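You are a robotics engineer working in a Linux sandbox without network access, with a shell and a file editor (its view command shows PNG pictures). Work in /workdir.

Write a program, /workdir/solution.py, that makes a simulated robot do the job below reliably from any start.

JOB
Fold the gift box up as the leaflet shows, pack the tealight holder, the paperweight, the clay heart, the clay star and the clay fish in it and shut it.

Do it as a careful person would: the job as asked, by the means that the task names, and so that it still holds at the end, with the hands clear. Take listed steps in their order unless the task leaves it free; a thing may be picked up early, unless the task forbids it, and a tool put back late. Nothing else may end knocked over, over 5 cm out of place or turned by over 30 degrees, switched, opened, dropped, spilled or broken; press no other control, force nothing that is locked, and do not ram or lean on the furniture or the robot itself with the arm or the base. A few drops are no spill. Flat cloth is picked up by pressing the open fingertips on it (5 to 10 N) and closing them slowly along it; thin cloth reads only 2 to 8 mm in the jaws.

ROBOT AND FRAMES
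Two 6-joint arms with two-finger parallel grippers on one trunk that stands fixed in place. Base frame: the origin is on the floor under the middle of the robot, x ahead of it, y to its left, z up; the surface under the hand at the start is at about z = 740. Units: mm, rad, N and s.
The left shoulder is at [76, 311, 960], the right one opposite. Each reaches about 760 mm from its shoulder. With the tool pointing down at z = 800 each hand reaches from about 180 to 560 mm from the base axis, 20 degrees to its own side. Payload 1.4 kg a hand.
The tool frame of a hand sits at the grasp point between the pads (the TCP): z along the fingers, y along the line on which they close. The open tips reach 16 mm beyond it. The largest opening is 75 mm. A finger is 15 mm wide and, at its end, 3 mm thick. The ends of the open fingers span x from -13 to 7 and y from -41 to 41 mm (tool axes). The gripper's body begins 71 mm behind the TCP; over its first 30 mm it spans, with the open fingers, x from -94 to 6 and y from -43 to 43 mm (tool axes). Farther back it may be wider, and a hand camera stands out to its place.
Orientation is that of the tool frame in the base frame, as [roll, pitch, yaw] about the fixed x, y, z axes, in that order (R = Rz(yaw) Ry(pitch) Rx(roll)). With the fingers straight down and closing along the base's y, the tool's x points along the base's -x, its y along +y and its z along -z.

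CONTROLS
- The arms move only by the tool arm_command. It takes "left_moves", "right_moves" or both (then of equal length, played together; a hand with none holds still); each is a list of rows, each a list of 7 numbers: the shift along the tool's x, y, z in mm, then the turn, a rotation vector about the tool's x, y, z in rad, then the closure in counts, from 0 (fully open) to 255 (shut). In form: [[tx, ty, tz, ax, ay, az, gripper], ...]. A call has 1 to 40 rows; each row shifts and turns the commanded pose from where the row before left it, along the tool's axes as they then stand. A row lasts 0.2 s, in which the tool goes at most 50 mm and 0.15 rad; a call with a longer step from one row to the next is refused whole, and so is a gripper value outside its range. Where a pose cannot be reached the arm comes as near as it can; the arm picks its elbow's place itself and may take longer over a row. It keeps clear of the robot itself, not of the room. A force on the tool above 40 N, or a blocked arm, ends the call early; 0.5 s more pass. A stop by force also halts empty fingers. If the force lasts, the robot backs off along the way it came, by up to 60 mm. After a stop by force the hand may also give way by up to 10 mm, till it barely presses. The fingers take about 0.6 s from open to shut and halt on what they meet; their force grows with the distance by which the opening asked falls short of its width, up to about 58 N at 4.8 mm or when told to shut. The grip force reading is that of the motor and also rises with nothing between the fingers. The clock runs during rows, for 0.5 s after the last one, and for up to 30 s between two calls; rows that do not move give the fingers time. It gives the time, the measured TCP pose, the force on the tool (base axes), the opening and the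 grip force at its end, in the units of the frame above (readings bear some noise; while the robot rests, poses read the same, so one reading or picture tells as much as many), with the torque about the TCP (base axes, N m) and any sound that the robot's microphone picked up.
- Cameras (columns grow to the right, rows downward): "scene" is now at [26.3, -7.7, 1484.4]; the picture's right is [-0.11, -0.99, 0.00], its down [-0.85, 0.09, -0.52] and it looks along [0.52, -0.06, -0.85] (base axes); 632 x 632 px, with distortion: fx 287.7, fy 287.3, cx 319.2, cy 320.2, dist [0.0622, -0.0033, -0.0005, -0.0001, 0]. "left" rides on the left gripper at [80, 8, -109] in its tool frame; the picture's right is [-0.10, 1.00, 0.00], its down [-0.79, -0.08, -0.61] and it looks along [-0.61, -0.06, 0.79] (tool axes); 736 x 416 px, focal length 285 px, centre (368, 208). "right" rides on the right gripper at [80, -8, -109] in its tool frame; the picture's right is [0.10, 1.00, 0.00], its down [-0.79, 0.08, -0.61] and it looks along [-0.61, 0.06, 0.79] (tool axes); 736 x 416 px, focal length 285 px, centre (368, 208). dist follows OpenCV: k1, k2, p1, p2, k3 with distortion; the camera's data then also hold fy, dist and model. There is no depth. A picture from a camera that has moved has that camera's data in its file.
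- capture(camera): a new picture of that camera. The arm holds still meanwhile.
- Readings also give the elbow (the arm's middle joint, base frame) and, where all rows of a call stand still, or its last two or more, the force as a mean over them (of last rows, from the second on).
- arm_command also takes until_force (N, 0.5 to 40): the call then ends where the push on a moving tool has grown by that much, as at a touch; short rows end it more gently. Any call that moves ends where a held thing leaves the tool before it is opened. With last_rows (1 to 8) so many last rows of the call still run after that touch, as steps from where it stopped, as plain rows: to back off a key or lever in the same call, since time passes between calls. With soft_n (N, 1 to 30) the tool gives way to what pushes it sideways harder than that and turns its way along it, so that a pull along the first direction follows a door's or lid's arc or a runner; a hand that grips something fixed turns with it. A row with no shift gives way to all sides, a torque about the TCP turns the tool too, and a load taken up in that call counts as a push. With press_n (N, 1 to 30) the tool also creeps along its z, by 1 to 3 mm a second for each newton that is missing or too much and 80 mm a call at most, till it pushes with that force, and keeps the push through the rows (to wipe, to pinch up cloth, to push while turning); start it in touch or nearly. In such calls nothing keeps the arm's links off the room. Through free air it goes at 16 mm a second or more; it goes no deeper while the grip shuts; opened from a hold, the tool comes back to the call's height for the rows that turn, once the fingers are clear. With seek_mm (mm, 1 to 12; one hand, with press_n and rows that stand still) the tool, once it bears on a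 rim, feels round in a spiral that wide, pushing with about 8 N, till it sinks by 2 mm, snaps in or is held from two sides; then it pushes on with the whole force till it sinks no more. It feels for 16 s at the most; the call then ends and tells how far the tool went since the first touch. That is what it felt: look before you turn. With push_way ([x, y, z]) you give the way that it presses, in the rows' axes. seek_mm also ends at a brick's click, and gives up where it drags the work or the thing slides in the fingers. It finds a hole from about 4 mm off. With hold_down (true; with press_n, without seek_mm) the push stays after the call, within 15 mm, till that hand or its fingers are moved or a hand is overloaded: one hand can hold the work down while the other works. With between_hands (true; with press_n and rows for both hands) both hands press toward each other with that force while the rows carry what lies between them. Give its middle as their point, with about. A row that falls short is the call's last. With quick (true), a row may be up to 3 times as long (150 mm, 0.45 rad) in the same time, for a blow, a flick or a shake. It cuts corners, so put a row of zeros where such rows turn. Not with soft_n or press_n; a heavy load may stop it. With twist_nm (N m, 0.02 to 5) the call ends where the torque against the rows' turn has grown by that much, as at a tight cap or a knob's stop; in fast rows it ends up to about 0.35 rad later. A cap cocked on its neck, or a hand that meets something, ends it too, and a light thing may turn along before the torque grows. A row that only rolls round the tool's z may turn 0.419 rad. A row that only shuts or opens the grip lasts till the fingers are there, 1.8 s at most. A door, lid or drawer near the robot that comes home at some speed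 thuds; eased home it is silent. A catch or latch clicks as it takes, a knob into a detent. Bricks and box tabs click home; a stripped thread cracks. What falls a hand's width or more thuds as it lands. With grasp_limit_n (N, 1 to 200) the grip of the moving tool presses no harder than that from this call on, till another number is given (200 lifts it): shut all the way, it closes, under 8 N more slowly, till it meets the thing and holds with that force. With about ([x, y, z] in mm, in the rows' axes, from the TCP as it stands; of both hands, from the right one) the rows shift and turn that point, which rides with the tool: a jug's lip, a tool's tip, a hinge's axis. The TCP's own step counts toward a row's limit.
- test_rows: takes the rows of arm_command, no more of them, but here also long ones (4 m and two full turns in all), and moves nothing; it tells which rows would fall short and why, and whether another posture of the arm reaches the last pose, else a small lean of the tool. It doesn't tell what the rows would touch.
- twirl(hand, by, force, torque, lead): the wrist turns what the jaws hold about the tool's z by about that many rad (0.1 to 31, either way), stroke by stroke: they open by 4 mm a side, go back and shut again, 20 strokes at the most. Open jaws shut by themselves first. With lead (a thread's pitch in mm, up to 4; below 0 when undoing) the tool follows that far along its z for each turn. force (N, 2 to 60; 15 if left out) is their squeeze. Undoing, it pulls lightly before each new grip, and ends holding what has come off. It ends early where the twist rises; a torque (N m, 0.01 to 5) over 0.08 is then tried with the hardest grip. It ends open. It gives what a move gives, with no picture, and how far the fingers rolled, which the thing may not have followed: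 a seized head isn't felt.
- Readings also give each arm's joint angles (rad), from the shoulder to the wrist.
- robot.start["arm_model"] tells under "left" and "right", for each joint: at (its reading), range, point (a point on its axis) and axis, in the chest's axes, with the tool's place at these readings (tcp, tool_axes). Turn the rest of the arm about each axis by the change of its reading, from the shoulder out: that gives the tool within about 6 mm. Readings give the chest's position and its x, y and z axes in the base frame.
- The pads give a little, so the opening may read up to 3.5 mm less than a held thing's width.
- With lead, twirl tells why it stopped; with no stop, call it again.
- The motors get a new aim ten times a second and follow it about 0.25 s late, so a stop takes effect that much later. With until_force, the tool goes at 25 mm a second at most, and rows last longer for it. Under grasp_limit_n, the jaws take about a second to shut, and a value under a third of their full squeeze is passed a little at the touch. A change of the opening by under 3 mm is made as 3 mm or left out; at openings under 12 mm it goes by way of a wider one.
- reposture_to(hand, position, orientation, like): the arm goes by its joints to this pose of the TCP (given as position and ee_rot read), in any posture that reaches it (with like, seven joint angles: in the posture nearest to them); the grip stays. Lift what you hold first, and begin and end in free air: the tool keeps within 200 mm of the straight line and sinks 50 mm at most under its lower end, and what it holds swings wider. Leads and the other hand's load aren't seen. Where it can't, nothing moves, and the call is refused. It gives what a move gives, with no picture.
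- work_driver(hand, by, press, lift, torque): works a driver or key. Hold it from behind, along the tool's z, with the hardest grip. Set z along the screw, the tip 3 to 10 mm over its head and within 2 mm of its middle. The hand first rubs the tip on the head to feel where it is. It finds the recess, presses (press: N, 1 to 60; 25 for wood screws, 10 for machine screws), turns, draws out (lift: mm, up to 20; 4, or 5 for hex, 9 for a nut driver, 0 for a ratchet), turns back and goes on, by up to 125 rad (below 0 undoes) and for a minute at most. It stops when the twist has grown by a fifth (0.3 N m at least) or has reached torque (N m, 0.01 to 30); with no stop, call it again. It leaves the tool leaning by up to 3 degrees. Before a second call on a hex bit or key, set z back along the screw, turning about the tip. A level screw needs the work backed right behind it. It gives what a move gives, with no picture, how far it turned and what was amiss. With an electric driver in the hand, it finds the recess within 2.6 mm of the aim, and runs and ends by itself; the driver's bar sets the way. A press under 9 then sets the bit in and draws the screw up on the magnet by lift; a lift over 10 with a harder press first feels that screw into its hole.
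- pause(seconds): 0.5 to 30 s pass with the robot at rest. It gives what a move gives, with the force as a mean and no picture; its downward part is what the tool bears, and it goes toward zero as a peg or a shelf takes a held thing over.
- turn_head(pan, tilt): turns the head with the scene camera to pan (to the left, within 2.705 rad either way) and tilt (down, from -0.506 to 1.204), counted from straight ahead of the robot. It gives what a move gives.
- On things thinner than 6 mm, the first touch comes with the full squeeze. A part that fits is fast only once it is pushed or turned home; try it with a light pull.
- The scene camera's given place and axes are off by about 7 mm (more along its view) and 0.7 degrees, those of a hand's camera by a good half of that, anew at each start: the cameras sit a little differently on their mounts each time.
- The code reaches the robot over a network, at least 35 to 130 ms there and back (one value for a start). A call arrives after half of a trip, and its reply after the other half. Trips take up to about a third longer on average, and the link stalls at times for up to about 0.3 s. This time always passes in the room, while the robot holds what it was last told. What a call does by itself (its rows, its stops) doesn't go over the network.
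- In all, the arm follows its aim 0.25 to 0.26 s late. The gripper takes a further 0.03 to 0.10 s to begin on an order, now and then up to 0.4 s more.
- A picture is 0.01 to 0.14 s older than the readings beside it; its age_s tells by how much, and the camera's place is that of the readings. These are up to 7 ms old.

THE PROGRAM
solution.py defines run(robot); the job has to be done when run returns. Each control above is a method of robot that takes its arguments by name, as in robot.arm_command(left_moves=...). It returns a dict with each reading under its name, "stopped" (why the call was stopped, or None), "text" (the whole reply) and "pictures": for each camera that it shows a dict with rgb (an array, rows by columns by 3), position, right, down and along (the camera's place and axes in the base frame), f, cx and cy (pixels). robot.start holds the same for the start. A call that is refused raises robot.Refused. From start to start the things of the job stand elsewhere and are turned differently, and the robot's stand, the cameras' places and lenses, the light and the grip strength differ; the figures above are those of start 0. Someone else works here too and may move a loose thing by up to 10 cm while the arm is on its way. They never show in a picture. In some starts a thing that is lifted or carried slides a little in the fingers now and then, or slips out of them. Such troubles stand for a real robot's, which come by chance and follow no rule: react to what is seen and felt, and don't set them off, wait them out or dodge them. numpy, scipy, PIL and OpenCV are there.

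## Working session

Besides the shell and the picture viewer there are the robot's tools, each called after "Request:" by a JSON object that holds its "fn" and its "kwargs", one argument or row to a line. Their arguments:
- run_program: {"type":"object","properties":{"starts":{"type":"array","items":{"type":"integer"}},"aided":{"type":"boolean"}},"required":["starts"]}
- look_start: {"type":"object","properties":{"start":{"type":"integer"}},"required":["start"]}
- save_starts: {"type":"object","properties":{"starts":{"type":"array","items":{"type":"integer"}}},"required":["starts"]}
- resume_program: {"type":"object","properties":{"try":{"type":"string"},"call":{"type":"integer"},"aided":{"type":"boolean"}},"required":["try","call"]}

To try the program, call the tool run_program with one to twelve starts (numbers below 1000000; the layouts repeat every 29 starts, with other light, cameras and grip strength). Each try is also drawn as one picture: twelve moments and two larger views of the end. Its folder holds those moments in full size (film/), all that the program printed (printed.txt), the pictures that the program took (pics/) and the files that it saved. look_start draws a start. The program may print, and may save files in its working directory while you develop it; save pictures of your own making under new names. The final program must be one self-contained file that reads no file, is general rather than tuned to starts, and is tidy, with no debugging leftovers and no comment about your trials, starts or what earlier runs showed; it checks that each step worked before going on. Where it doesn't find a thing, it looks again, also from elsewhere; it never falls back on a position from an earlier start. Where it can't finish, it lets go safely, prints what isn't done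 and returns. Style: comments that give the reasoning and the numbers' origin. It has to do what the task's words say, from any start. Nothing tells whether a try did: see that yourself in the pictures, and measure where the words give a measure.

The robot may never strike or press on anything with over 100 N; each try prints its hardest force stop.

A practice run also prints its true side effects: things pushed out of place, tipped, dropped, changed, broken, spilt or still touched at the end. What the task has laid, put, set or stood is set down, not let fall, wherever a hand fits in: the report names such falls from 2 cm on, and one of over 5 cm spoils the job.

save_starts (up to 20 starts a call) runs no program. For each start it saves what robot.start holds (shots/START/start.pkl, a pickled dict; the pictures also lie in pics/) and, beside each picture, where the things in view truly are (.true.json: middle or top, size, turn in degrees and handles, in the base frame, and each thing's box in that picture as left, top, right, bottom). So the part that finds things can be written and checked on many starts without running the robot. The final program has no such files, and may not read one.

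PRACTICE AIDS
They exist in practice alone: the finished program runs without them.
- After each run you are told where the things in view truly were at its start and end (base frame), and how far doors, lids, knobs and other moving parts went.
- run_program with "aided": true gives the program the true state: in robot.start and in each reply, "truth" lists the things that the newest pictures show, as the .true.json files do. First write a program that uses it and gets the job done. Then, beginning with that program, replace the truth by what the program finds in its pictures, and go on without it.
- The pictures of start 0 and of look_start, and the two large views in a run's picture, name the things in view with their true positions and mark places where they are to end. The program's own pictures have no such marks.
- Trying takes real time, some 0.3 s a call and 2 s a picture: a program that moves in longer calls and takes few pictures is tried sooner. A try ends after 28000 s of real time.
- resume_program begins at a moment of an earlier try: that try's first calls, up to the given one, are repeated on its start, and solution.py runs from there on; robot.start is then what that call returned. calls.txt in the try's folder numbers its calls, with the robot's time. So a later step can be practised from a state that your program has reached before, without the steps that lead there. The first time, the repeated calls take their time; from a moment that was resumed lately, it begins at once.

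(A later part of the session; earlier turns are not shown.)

```bash
cd /workdir && ls dev tmp runs && cat dev/core.py
```

```text
dev:
base.py
core.py
e10.py
e11.py
e12.py
e2.py
e3.py
e4.py
e5.py
e6.py
e7.py
e8.py
e9.py
film.py
fold.py
job0.py
mk.sh
mont.py
o
see.py
util.py
vis.py

runs:
002_start1
004_start13
005_start18
006_start18
006_start28
007_start18
008_start18
009_start18
010_start18
011_start18
012_start18
013_start18
014_start18
015_start18
016_start18
017_start18
018_start18
019_start18
020_start18
021_start18
022_start18
023_start18
024_start18
025_start18
026_start18
027_start18
028_start18

tmp:
ba.py
cal.pkl
cal1.py
cal2.py
cam.py
f1.py
hand.py
lay.py
leaf.png
leaf2.png
lib.py
m.png
m0.png
m1.png
m2.png
reach.py
rect.py
st.py
summ.py
t1.py
t2.py
tip.py
tip2.py
w.py
from collections import namedtuple

import cv2
import numpy as np
from scipy.ndimage import maximum_filter1d
from scipy.optimize import least_squares
from scipy.spatial.distance import cdist
from scipy.spatial.transform import Rotation

TABLE = 740.0
HANDS = ("left", "right")
inv = np.linalg.inv


class Trouble(Exception):
    """A step did not work, and trying again did not help."""


# ---------------------------------------------------------------- geometry

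def turn(vector):
    return Rotation.from_rotvec(np.asarray(vector, float)).as_matrix()


def turn_of(matrix):
    return Rotation.from_matrix(matrix[:3, :3]).as_rotvec()


def about(axis, degrees):
    return turn(np.radians(degrees) * np.eye(3)["xyz".index(axis)])


def frame(axes=np.eye(3), origin=(0, 0, 0)):
    pose = np.eye(4)
    pose[:3, :3] = axes
    pose[:3, 3] = origin
    return pose


def small(x):
    return frame(turn(x[3:6]), x[:3])


def carry(pose, points):
    return np.asarray(points, float) @ pose[:3, :3].T + pose[:3, 3]


def unit(vector):
    vector = np.asarray(vector, float)
    return vector / np.linalg.norm(vector, axis=-1, keepdims=True)


def on_table(x, y, yaw):
    return frame(turn([0, 0, yaw]), [x, y, TABLE])


def yaw_of(pose):
    return np.arctan2(pose[1, 0], pose[0, 0])


def between(a, b, share):
    return frame(a[:3, :3] @ turn(share * turn_of(a[:3, :3].T @ b[:3, :3])),
                 a[:3, 3] + share * (b[:3, 3] - a[:3, 3]))


def stance(facing, lean_x=0.0, lean_y=0.0):
    """Tool axes with the fingers down and the tool's x toward the azimuth `facing`;
    the wrist then leans toward +x and +y by the given degrees."""
    return about("y", lean_x) @ about("x", -lean_y) @ about("z", facing) @ np.diag([1.0, -1.0, -1.0])


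# -------------------------------------------------------------------- arms

# The fingertip as the hand cameras show it (tool axes): 11 mm wide, 2.7 mm thick.
TIP_FRONT, TIP_BACK, TIP_Z, TIP_THICK = 6.5, -4.8, 14.8, 2.7
OPEN = 75.0


def hand_balls(opening):
    """Balls (x, y, z, radius; tool axes) that cover a hand, measured in the other hand's pictures."""
    finger = np.array([(1, 1.5, 9, 6), (-3, 3, -4, 10), (-9, 6, -22, 16), (-10, 14, -44, 18), (-38, 14, -47, 17),
                       (-8, 16, -62, 18), (-41, 16, -62, 18), (-74, 16, -62, 18)]) + [0, opening / 2, 0, 0]
    body = [(x, y, -76, 21) for x in (-76, -44, -12) for y in (-25, 25)] \
        + [(-44, 0, z, 34) for z in (-105, -135, -165, -195)] \
        + [(x, 0, -122, 9) for x in (5, 25, 45, 65)] + [(87, 0, -121, 23)]
    return np.vstack([finger, finger * [1, -1, 1, 1], body])


def apart(a, b):
    """The least distance between two sets of balls."""
    return (cdist(a[:, :3], b[:, :3]) - a[:, 3:] - b[:, 3]).min(initial=999)


# One row's aim: the tool's true pose, the opening, and the push (N, and N mm about the TCP).
Aim = namedtuple("Aim", "pose opening push")


class Arm:
    """One arm: the maker's kinematics, and corrections fitted to the hand camera's pictures."""

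    JOINTS = [0, 1, 3, 4, 5, 6]      # the third reading belongs to no joint
    # Expected size of each correction: joint zeros, base shift and turn, camera
    # shift and turn, sag per N m of gravity, and play.
    SPREAD = np.r_[.02, .015, .015, .06, .04, .05, [12] * 3, [.012] * 3, [3] * 3, [.005] * 3,
                   .0001, .0006, .0006, .0015, .0015, .0001, [.001] * 6]
    STIFFNESS = np.array([80, 80, 80, 10, 10, 10.])      # N m a rad, from pressing on the table
    LEAD = 112                       # mm; an aim much farther ahead counts as a blocked arm
    USUAL = np.r_[[0] * 18, 0, .0004, .0004, .0036, .0022, 0, 0, 0, 0, .002, .002, 0]

    def __init__(self, start, name):
        self.name = name
        self.side = 1 if name == "left" else -1
        model = start["arm_model"][name]
        chest = frame(np.array(start["chest axes"]).T, start["chest position"])
        self.at, self.limits, points, axes = (np.array(model[key], float)[self.JOINTS]
                                              for key in ("at", "range", "point", "axis"))
        self.points, self.axes = carry(chest, points), unit(axes) @ chest[:3, :3].T
        self.tool = chest @ frame(turn(turn_of(np.array(model["tool_axes"]).T)), model["tcp"])
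        s = self.side
        self.given_mount = frame(turn(turn_of(np.array([[-.0975 * s, -.787, -.6092],
                                                        [.9952, -.0771 * s, -.0596 * s],
                                                        [0, -.6121, .7907]]))), [80.15, 7.8 * s, -109.3])
        self.fix = self.USUAL.copy()
        self.push = np.zeros(6)
        self.read(start)
        self.command = self.reading
        self.aim = self.pose
        self.aim_joints = self.joints
        self.opening = self.gap

    def read(self, reply):
        self.joints = np.array(reply[self.name + "_joint angles"], float)[self.JOINTS]
        self.reading = frame(Rotation.from_euler("xyz", reply[self.name + "_ee_rot"]).as_matrix(),
                             reply[self.name + "_position"])
        self.gap = reply[self.name + "_finger_gap"]
        self.force = np.array(reply[self.name + "_ft_force"], float)
        self.squeeze = reply[self.name + "_finger_force"]

    def chain(self, joints):
        """The tool's pose by the maker's model, with each joint's place and axis."""
        pose, points, axes = np.eye(4), [], []
        for point, axis, r in zip(self.points, self.axes, turn(self.axes * (joints - self.at)[:, None])):
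            points.append(pose[:3, :3] @ point + pose[:3, 3])
            axes.append(pose[:3, :3] @ axis)
            pose = pose @ frame(r, point - r @ point)
        return pose @ self.tool, np.array(points), np.array(axes)

    def gravity(self, joints, push=np.zeros(6)):
        """The load on each joint (N m): gravity, from rough link masses, less the tool's push."""
        tool, p, axes = self.chain(joints)
        centres = np.array([p[0], (p[1] + p[2]) / 2, (p[2] + p[3]) / 2, p[4], p[5], (p[5] + tool[:3, 3]) / 2])
        weights = np.triu(np.tile(9.81e-3 * np.array([0, 1.4, 1.0, .45, .4, .7]), (6, 1)))
        levers = weights @ centres - weights.sum(1)[:, None] * p
        return levers[:, 0] * axes[:, 1] - levers[:, 1] * axes[:, 0] \
            - (np.cross(axes, tool[:3, 3] - p) @ push[:3] + axes @ push[3:]) / 1000

    def bend(self, joints, fix, torque=None):
        torque = self.gravity(joints) if torque is None else torque
        return fix[:6] + fix[18:24] * torque + fix[24:30] * np.tanh(torque / .1)

    def seat(self, fix):
        return frame(origin=self.points[0]) @ small(fix[6:12]) @ frame(origin=-self.points[0])

    def true_pose(self, joints, fix=None, torque=None):
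        fix = self.fix if fix is None else fix
        return self.seat(fix) @ self.chain(joints + self.bend(joints, fix, torque))[0]

    @property
    def pose(self):
        """Where the tool truly is. The pose reading is finer than the joint readings."""
        return self.true_pose(self.joints, torque=self.gravity(self.joints, self.push)) \
            @ inv(self.chain(self.joints)[0]) @ self.reading

    @property
    def mount(self):
        return self.given_mount @ small(self.fix[12:18])

    def solve(self, goal, seed=None, push=np.zeros(6)):
        """Joint readings at which the tool truly is at goal, and by how many mm they miss it."""
        joints = np.array([0, .8, 1.3, .8, 1.57, 0]) if seed is None else seed.copy()
        goal = inv(self.seat(self.fix)) @ goal
        for step in range(50):
            if step < 3 or step % 4 == 0:
                bend = self.bend(joints, self.fix, self.gravity(joints, push))
            tool, points, axes = self.chain(joints + bend)
            miss = np.r_[goal[:3, 3] - tool[:3, 3], 200 * turn_of(goal[:3, :3] @ tool[:3, :3].T)]
            if np.linalg.norm(miss) < .03:
                break
            slope = np.vstack([np.cross(axes, tool[:3, 3] - points).T, 200 * axes.T])
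            change = np.linalg.solve(slope.T @ slope + 10 * np.eye(6), slope.T @ miss)
            joints = np.clip(joints + change * min(1, .4 / np.abs(change).max()), *self.limits.T)
        return joints, np.linalg.norm(miss)

    def wind_up(self, joints, push):
        """How far the joints' aims must lead for the soft arm to give that push."""
        tool, points, axes = self.chain(joints)
        torque = np.cross(axes, tool[:3, 3] - points) @ push[:3] + axes @ push[3:]
        lead = torque / 1000 / self.STIFFNESS
        return lead * min(1, self.LEAD / (np.linalg.norm(lead @ np.cross(axes, tool[:3, 3] - points)) + 1e-9))

    def balls(self, joints, opening):
        """Balls that cover the hand, the wrist and the forearm."""
        tool, p, _ = self.chain(joints + self.bend(joints, self.fix))
        hand = hand_balls(opening)
        arm = [p[2] + s * (p[3] - p[2]) for s in np.linspace(0, 1, 7)] + [p[4], (p[3] + p[4]) / 2]
        centres = carry(self.seat(self.fix), np.vstack([carry(tool, hand[:, :3]), arm]))
        return np.c_[centres, np.r_[hand[:, 3], [50] * 9]]

    def room(self, goal, seed=None):
        """How many rad the joints keep from their limits and from a stretched elbow at goal."""
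        joints, miss = self.solve(goal, seed)
        if miss > .5:
            return -miss / 200
        return min((joints - self.limits[:, 0]).min(), (self.limits[:, 1] - joints).min(), joints[2] - .3)


def closure(opening):
    return float(np.clip(255 * (1 - opening / OPEN), 0, 255))


class Rig:
    """Moves the hands through true poses and keeps the readings."""

    def __init__(self, robot):
        self.robot = robot
        self.arms = {name: Arm(robot.start, name) for name in HANDS}
        self.left, self.right = self.arms["left"], self.arms["right"]
        self.reply = robot.start
        self.log = []  # DEV

    def take(self, reply):
        self.reply = reply
        for arm in self.arms.values():
            arm.read(reply)
        odd = [l for l in reply["text"].split("\n") if not l.startswith(("time", "left_", "right_", "chest", "head", "left joints", "right joints", "stops so", "stopped in"))]  # DEV
        if odd or reply["stopped"]: print("  !!", reply["time"], reply["stopped"], odd)  # DEV

    def play(self, tracks, **options):
        """Runs lists of Aims, one list an arm and one Aim a row."""
        length = max(len(track) for track in tracks.values())
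        for first in range(0, length, 40):
            moves = {}
            for arm, track in tracks.items():
                rows = moves[arm.name + "_moves"] = []
                for index in range(first, min(first + 40, length)):
                    arm.aim, arm.opening, arm.push = track[min(index, len(track) - 1)]
                    arm.aim_joints, miss = arm.solve(arm.aim, arm.aim_joints, arm.push)
                    if miss > 1: print("  !! miss", arm.name, round(miss, 1), arm.aim_joints.round(2))  # DEV
                    step = inv(arm.command) @ arm.chain(arm.aim_joints + arm.wind_up(arm.aim_joints, arm.push))[0]
                    shift, spin = step[:3, 3], turn_of(step)
                    share = min(1, 49 / (np.linalg.norm(shift) + 1e-9), .148 / (np.linalg.norm(spin) + 1e-9))
                    row = share * np.r_[shift, spin]
                    rows.append([*map(float, row), closure(arm.opening)])
                    near = apart(*[a.balls(a.aim_joints, a.opening) for a in self.arms.values()]); self.nearest = min(near, getattr(self, "nearest", 999))  # DEV
                    arm.command = arm.command @ small(row)
            self.take(self.robot.arm_command(**moves, **options))
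            if self.reply["stopped"] or "out of reach" in self.reply["text"]:
                self.fails = getattr(self, "fails", 0) + 1  # DEV
                if self.fails > 2: save(self); raise Trouble("DEV abort")  # DEV
                # The robot's own aim has left ours; it goes on from about where the hand is.
                for arm in self.arms.values() if self.reply['stopped'] else tracks:
                    arm.command, arm.aim, arm.aim_joints, arm.push = arm.reading, arm.pose, arm.joints, np.zeros(6)
                return False
        return True

    @staticmethod
    def track(arm, goals, step=25.0, opening=None):
        """Rows of at most `step` mm from the arm's aim through goals (poses or Aims)."""
        rows, last = [], Aim(arm.aim, arm.opening, arm.push)
        for goal in goals if isinstance(goals, list) else [goals]:
            goal = goal if isinstance(goal, Aim) else Aim(goal, None, np.zeros(6))
            if goal.opening is None:
                goal = goal._replace(opening=last.opening if opening is None else opening)
            way = inv(last.pose) @ goal.pose
            count = int(np.ceil(max(.5, np.linalg.norm(way[:3, 3]) / step, np.linalg.norm(goal.push[:3] - last.push[:3]) / (step / 3),
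                                    np.linalg.norm(turn_of(way)) / min(.13, step / 100))))
            rows += [Aim(between(last.pose, goal.pose, s), goal.opening, last.push + s * (goal.push - last.push))
                     for s in np.arange(1, count + 1) / count]
            last = goal
        return rows

    def move(self, arm, goals, step=25.0, opening=None, **options):
        return self.play({arm: self.track(arm, goals, step, opening)}, **options)

    def follow(self, arm, aims, most=14, tolerance=3.0, step=10, **options):
        """Goes through pushing Aims; where the hand lags, the push is raised (to `most` N).
        Returns by how many mm the hand lags at the last one."""
        extra = 0
        for aim in aims:
            force, way = np.linalg.norm(aim.push[:3]), unit(aim.push[:3])
            for _ in range(4):
                extra = np.clip(extra, -force, most - force)
                self.move(arm, aim._replace(push=aim.push * (1 + extra / force)), step, **options)
                lag = (aim.pose[:3, 3] - arm.pose[:3, 3]) @ way
                if getattr(self, "loud", 0): print("   f", carry(inv(self.box), aim.pose[:3, 3]), "miss", (aim.pose[:3, 3] - arm.pose[:3, 3]) @ self.box[:3, :3], "F", round(force + extra, 1), "gap", arm.gap, arm.squeeze, {k: v for k, v in ang(self).items() if k in self.loud}, th_of(self).get("gift box", {}).get("centre"))  # DEV
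                spent = force + extra > most - .1
                if abs(lag) > tolerance:
                    extra += np.clip(.3 * lag, -2.5, 2.5)
                if lag < tolerance or spent:
                    break
        return lag

    def grip(self, arm, opening, **options):
        return self.play({arm: [Aim(arm.aim, opening, arm.push)]}, **options)

    def picture(self, camera, tag=""):
        reply = self.robot.capture(camera=camera)
        self.log.append((camera, tag, dict(reply, state={a.name: (a.joints, a.reading, a.gap, a.pose) for a in self.arms.values()})))  # DEV
        return reply["pictures"][camera]
```

```bash
cd /workdir && cat dev/see.py
```

```text
# ------------------------------------------------------------------ the box

# Box frame: origin under the middle of the floor, y toward the double front wall,
# x toward the far side. All sizes are measured on the flat blank.
CARD = 2.7
SIDE_X, SIDE_EDGE, EAR_Y, EAR_END = 96.5, 147.6, 83.3, 142.5
WALL_Y, TOP_Y, INNER_Y, INNER_EDGE = 86.7, 137.7, 144.5, 192.8
LID_END, FLAP_EDGE, WING_X, WING_EDGE = -300.8, -344.2, 92.3, 135.1

HALF_OUTLINE = [
    [(0, INNER_EDGE), (38, INNER_EDGE)], [(40, 195.8), (69, 195.8)], [(71, INNER_EDGE), (91, INNER_EDGE), (93.8, 145)],
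    [(99, EAR_END), (135.6, EAR_END), (145.7, 122.4), (145.7, 84)], [(SIDE_EDGE, 83), (SIDE_EDGE, -83)],
    [(145.7, -84), (145.7, -122.4), (135.6, -EAR_END), (104, -EAR_END)],
    [(109.9, -152), (124, -170), (WING_EDGE, -191.6), (WING_EDGE, -278), (92.7, -294.9)],
    [(87.3, -302), (75.7, FLAP_EDGE), (0, FLAP_EDGE)], [(36, 77.1), (73, 77.1), (73, 81.5), (36, 81.5), (36, 77.1)]]


def blank_outline():
    """Points every 4 mm along the flat blank's outline and slots, with their outward normals."""
    points, normals = [], []
    for line in HALF_OUTLINE:
        for a, b in zip(np.array(line[:-1], float), np.array(line[1:], float)):
            length = np.linalg.norm(b - a)
            along, count = (b - a) / length, int((length - 3) // 4)
            for i in range(count):
                x, y = a + along * (2 + (i + .5) / count * (length - 4))
                points += [(x, y, CARD), (-x, y, CARD)]
                normals += [(-along[1], along[0], 0), (along[1], along[0], 0)]
    return np.array(points), np.array(normals)


OUTLINE, OUTWARD = blank_outline()

# A panel: what it hangs on, the middle of its crease, the way it extends when flat, and its corners.
Panel = namedtuple("Panel", "parent hinge out corners")


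def panel_table():
    def strip(parent, y, half, end, end_half):
        return Panel(parent, (0, y), (0, np.sign(y)), [(-half, y), (half, y), (end_half, end), (-end_half, end)])

    panels = {"front": strip("floor", WALL_Y, 96, TOP_Y, 96), "top": strip("front", TOP_Y, 96, INNER_Y, 94),
              "inner": strip("top", INNER_Y, 93.8, INNER_EDGE, 91), "back": strip("floor", -WALL_Y, 96, -TOP_Y, 96),
              "lid": strip("back", -TOP_Y, WING_X, LID_END, WING_X), "flap": strip("lid", LID_END, 87.3, FLAP_EDGE, 75.7)}
    for name, sx in (("far", 1), ("near", -1)):
        panels[name + " side"] = Panel("floor", (sx * SIDE_X, 0), (sx, 0), np.array(
            [(SIDE_X, -EAR_Y), (SIDE_EDGE, -EAR_Y), (SIDE_EDGE, EAR_Y), (SIDE_X, EAR_Y)]) * [sx, 1])
        panels[name + " wing"] = Panel("lid", (sx * WING_X, -235), (sx, 0), np.array(
            [(WING_X, -142), (109.9, -152), (124, -170), (WING_EDGE, -191.6), (WING_EDGE, -278), (WING_X, -295)]) * [sx, 1])
        for end, sy in (("front", 1), ("back", -1)):
            panels[f"{name} {end} ear"] = Panel(name + " side", (sx * 122, sy * EAR_Y), (0, sy), np.array(
                [(99, EAR_Y), (145.7, EAR_Y), (145.7, 122.4), (135.6, EAR_END), (99, EAR_END)]) * [sx, sy])
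    panels["floor"] = Panel(None, (0, 0), (0, 0), [(-SIDE_X, -WALL_Y), (SIDE_X, -WALL_Y), (SIDE_X, WALL_Y), (-SIDE_X, WALL_Y)])
    return {name: Panel(parent, np.r_[hinge, CARD / 2], np.r_[out, 0.], np.c_[corners, np.full(len(corners), CARD / 2)])
            for name, (parent, hinge, out, corners) in panels.items()}


PANELS = panel_table()
UP = np.array([0, 0, 1.0])


def panel_pose(name, angles):
    """What the folds (degrees, by panel) do to a panel's points, in the box frame."""
    parent, hinge, out, _ = PANELS[name]
    if parent is None:
        return np.eye(4)
    axes = turn(np.radians(angles[name]) * np.cross(out, UP))
    return panel_pose(parent, angles) @ frame(axes, hinge - axes @ hinge)


def raised_balls(angles):
    """Balls along the rims of the panels that stand off the table."""
    balls = [np.zeros((0, 3))]
    for name, panel in PANELS.items():
        corners = carry(panel_pose(name, angles), panel.corners)
        balls += [np.linspace(a, b, int(np.linalg.norm(b - a) / 12) + 2) for a, b in zip(corners, np.roll(corners, 1, 0))]
    balls = np.vstack(balls)
    balls = balls[balls[:, 2] > 8]
    return np.c_[balls, np.full(len(balls), 2)]


# ----------------------------------------------------------------- pictures

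class View:
    """A picture, its lens, and the pose of its camera (columns: right, down, along)."""

    def __init__(self, picture, camera=None):
        self.picture = picture
        axes = np.column_stack([picture[key] for key in ("right", "down", "along")])
        self.camera = frame(turn(turn_of(axes)), picture["position"]) if camera is None else camera
        self.rgb = cv2.GaussianBlur(picture["rgb"].astype(np.float32), (0, 0), .7)
        red, blue = self.rgb[..., 0], self.rgb[..., 2]
        # Brown card is warm and the blue table cold, whatever the light.
        self.warmth = (red - blue) / (red + blue + 60)
        self.brown = red - .6 * blue

    def pixels(self, points, camera=None):
        camera, lens = self.camera if camera is None else camera, self.picture
        d = (points - camera[:3, 3]) @ camera[:3, :3]
        depth = np.maximum(d[..., 2], 1)
        x, y = d[..., 0] / depth, d[..., 1] / depth
        if "dist" in lens:
            k1, k2, p1, p2, k3 = lens["dist"]
            r = np.minimum(x * x + y * y, 4)
            grow = 1 + r * (k1 + r * (k2 + r * k3))
            x, y = (x * grow + 2 * p1 * x * y + p2 * (r + 2 * x * x),
                    y * grow + 2 * p2 * x * y + p1 * (r + 2 * y * y))
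        return np.stack([lens["f"] * x + lens["cx"], lens.get("fy", lens["f"]) * y + lens["cy"]], -1) - .5

    def normals(self, points, along, outward, camera=None):
        """Pixels of edge points and the edges' outward normals in the picture."""
        at = self.pixels(points, camera)
        tangent = self.pixels(points + along, camera) - at
        normal = unit(np.c_[tangent[:, 1], -tangent[:, 0]] + 1e-9)
        return at, normal * np.where(np.sum(normal * (self.pixels(points + outward, camera) - at), 1) < 0, -1, 1)[:, None]


def sample(image, pixels):
    """The image at these pixels (rows by columns by 2); NaN outside it."""
    pixels = np.clip(pixels, -9, 9999).astype(np.float32)
    return cv2.remap(image, pixels[..., 0], pixels[..., 1], cv2.INTER_LINEAR, borderValue=(np.nan,) * 3)


def peak(values, index):
    """The fraction of a step by which each row's true peak lies beside index."""
    rows = np.arange(len(index))
    a, b, c = values[rows, index - 1], values[rows, index], values[rows, index + 1]
    return np.clip(.5 * (a - c) / np.minimum(a - 2 * b + c, -1e-6), -1, 1)


def outline_edges(view, camera, reach):
    """Where card meets table within reach (pixels) of the outline, for a camera pose in the box frame."""
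    at, normal = view.normals(OUTLINE, np.cross([0, 0, 1], OUTWARD), OUTWARD, camera)
    steps = np.arange(-reach - 3, reach + 3.1, .5)
    line = at[:, None] + normal[:, None] * steps[:, None]
    warmth, brown = sample(view.warmth, line), sample(view.brown, line)
    inside, outside = warmth[:, :-12], np.minimum(warmth[:, 12:], warmth[:, 9:-3])
    slope, steps = np.nan_to_num(brown[:, 4:-8] - brown[:, 8:-4]), steps[6:-6]
    score = slope * (inside > .03) * (outside < 0) * (inside - outside > .13) * (1 - .3 * np.abs(steps) / reach)
    best = np.clip(score.argmax(1), 1, len(steps) - 2)
    return at + normal * (steps[best] + .5 * peak(slope, best))[:, None], normal, score.max(1) > 6


def fit_outline(view, camera, reaches):
    """The camera's pose in the box frame from the flat blank's outline.
    Returns it with its 6 x 6 weight, the number of edge points that agree and their scatter."""
    scale = np.array([30, 30, 30, .1, .1, .1])
    for reach in reaches:
        edges, normal, found = outline_edges(view, camera, reach)
        if found.sum() < 30:
            return camera, None, 0, 9.0
        fit = least_squares(lambda x: np.r_[np.sum((view.pixels(OUTLINE[found], camera @ small(x)) - edges[found])
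                                                   * normal[found], 1), x / scale],
                            np.zeros(6), loss="cauchy", f_scale=max(.5, reach / 6), x_scale=scale, max_nfev=15)
        camera = camera @ small(fit.x)
    good = fit.fun[:-6][np.abs(fit.fun[:-6]) < 1.2]
    return camera, fit.jac.T @ fit.jac, len(good), float(np.sqrt(np.mean(good ** 2))) if len(good) else 9.0


def search_outline(view, camera, degrees):
    """The camera's pose in the box frame when it may be turned by that many degrees from the one given."""
    inside, outside = (np.nan_to_num(cv2.GaussianBlur(m.astype(np.float32), (0, 0), 3))
                       for m in (view.warmth > .06, view.warmth < -.06))
    grid = np.radians(np.arange(-degrees, degrees + .1, 1.5))
    tries = [camera @ frame(turn([a, b, c])) for a in grid for b in grid for c in grid[::2]]
    a, b = (np.array([view.pixels(OUTLINE[::3] + d * OUTWARD[::3], c) for c in tries]) for d in (-7, 7))
    score = np.nan_to_num(sample(inside, a) * sample(outside, b)).sum(1)
    fits = [fit_outline(view, tries[i], (20, 12, 6, 3, 3)) for i in np.argsort(-score)[:12:3]]
    return max(fits, key=lambda fit: fit[2] / (fit[3] + .15))


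def table_map(view, image, xs, ys, z=TABLE):
    """The image laid onto the level z: rows along xs, columns along ys."""
    x, y = np.meshgrid(xs, ys, indexing="ij")
    return sample(image, view.pixels(np.stack([x, y, np.full_like(x, z)], -1)))


def find_blank(view):
    """The flat blank's pose by the scene camera's given pose, and that camera's true pose beside it."""
    cell = 4.0
    xs, ys = np.arange(-200, 1200, cell), np.arange(-800, 900, cell)
    warmth = np.nan_to_num(table_map(view, view.warmth, xs, ys))
    level = np.clip(warmth / .08, -1, 1).astype(np.float32)
    best, half = (-np.inf,), 100
    for yaw in np.radians(np.arange(-180, 180, 3)):
        pattern = np.zeros((2 * half + 1,) * 2, np.float32)
        for offset, value in ((-20, 1), (-7, 1), (7, -1), (20, -1)):
            cells = np.round((OUTLINE + offset * OUTWARD) @ turn([0, 0, yaw]).T / cell).astype(int) + half
            np.add.at(pattern, (cells[:, 0], cells[:, 1]), value)
        _, score, _, (column, row) = cv2.minMaxLoc(cv2.matchTemplate(level, pattern, cv2.TM_CCORR))
        best = max(best, (score, xs[row + half], ys[column + half], yaw))
    camera, _, count, scatter = fit_outline(view, inv(on_table(*best[1:])) @ view.camera, (8, 5, 3, 3))
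    if count < 200 or scatter > .5:
        return None
    seen = view.camera @ inv(camera)
    box = on_table(seen[0, 3], seen[1, 3], yaw_of(seen))
    return box, box @ camera


def finger_outline(gap):
    """Points and directions along both fingertips' outlines, as a hand camera sees them."""
    corners = np.array([(TIP_FRONT, 6.0, -3.5), (TIP_FRONT, TIP_THICK, TIP_Z), (TIP_FRONT, 0, TIP_Z),
                        (TIP_BACK, 0, TIP_Z + .2), (-27.7, 0, -13.4)]) + [0, gap / 2, 0]
    shares = (np.linspace(.05, .9, 14), np.linspace(.3, .7, 5), np.linspace(.2, .8, 6), np.linspace(.1, .8, 12))
    points = np.vstack([a + np.outer(s, b - a) for a, b, s in zip(corners, corners[1:], shares)])
    along = np.vstack([np.tile(unit(b - a), (len(s), 1)) for a, b, s in zip(corners, corners[1:], shares)])
    return np.vstack([points, points * [1, -1, 1]]), np.vstack([along, along * [-1, 1, -1]])


def finger_edges(views, mount, gap):
    """The fingertips' outlines. They stand still in a hand's pictures, so the median shows them best."""
    grey = np.log(np.median([view.picture["rgb"].mean(2) for view in views], 0) + 10).astype(np.float32)
    points, along = finger_outline(gap)
    at = views[0].pixels(points, mount)
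    tangent = views[0].pixels(points + along, mount) - at
    normal = unit(np.c_[-tangent[:, 1], tangent[:, 0]])
    shifts = np.stack(np.meshgrid(*[np.arange(-24, 25.)] * 2), -1).reshape(-1, 1, 2)
    steps = np.arange(-3.5, 3.6, .25)
    for finger in np.split(np.arange(len(points)), 2):
        here, out = at[finger], 1.5 * normal[finger]
        contrast = np.minimum(sample(grey, here + shifts + out) - sample(grey, here + shifts - out), .7)
        here = here + shifts[np.nan_to_num(contrast).sum(1).argmax()]
        light = np.exp(sample(grey, here[:, None] + normal[finger][:, None] * steps[:, None]))
        rise = light[:, 4:] - light[:, :-4]
        weight = np.maximum(rise - .5 * rise.max(1, keepdims=True), 0) + 1e-9
        at[finger] = here + normal[finger] * (weight @ steps[2:-2] / weight.sum(1))[:, None]
    return points, at, normal


class Sighting:
    """One true pose of a hand camera, with the readings at that moment."""

    def __init__(self, arm, camera, weight):
        self.joints, self.torque = arm.joints, arm.gravity(arm.joints)
        self.rounding = inv(arm.chain(arm.joints)[0]) @ arm.reading
        self.camera = camera
        # Edge points err by 0.5 px as they share their errors; the joints' play adds 0.4 mm and 0.1 degrees.
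        spread = inv(weight) * .5 ** 2 + np.diag(np.square([.4] * 3 + [.0018] * 3))
        self.whiten = inv(np.linalg.cholesky(spread))

    def miss(self, arm, fix):
        way = inv(self.camera) @ arm.true_pose(self.joints, fix, self.torque) @ self.rounding \
            @ arm.given_mount @ small(fix[12:18])
        return self.whiten @ np.r_[way[:3, 3], turn_of(way)]


def fit_arm(arm, sightings, view=None, fingers=None):
    """Fits the arm's corrections; returns each sighting's miss in standard deviations."""
    def misses(x):
        fix = arm.USUAL + x * arm.SPREAD
        parts = [s.miss(arm, fix) for s in sightings]
        if fingers is not None:
            points, edges, normal = fingers
            parts.append(np.sum((view.pixels(points, arm.given_mount @ small(fix[12:18])) - edges) * normal, 1) / .8)
        # Soft bounds keep one bad picture from spoiling the fit.
        r = np.concatenate(parts)
        return np.r_[r / (1 + (r / 4) ** 2) ** .25, x]

    fit = least_squares(misses, (arm.fix - arm.USUAL) / arm.SPREAD, max_nfev=20, ftol=1e-4)
    arm.fix = arm.USUAL + fit.x * arm.SPREAD
    arm.aim = arm.true_pose(arm.aim_joints)
    return np.array([np.sqrt(np.mean(s.miss(arm, arm.fix) ** 2)) for s in sightings])
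```

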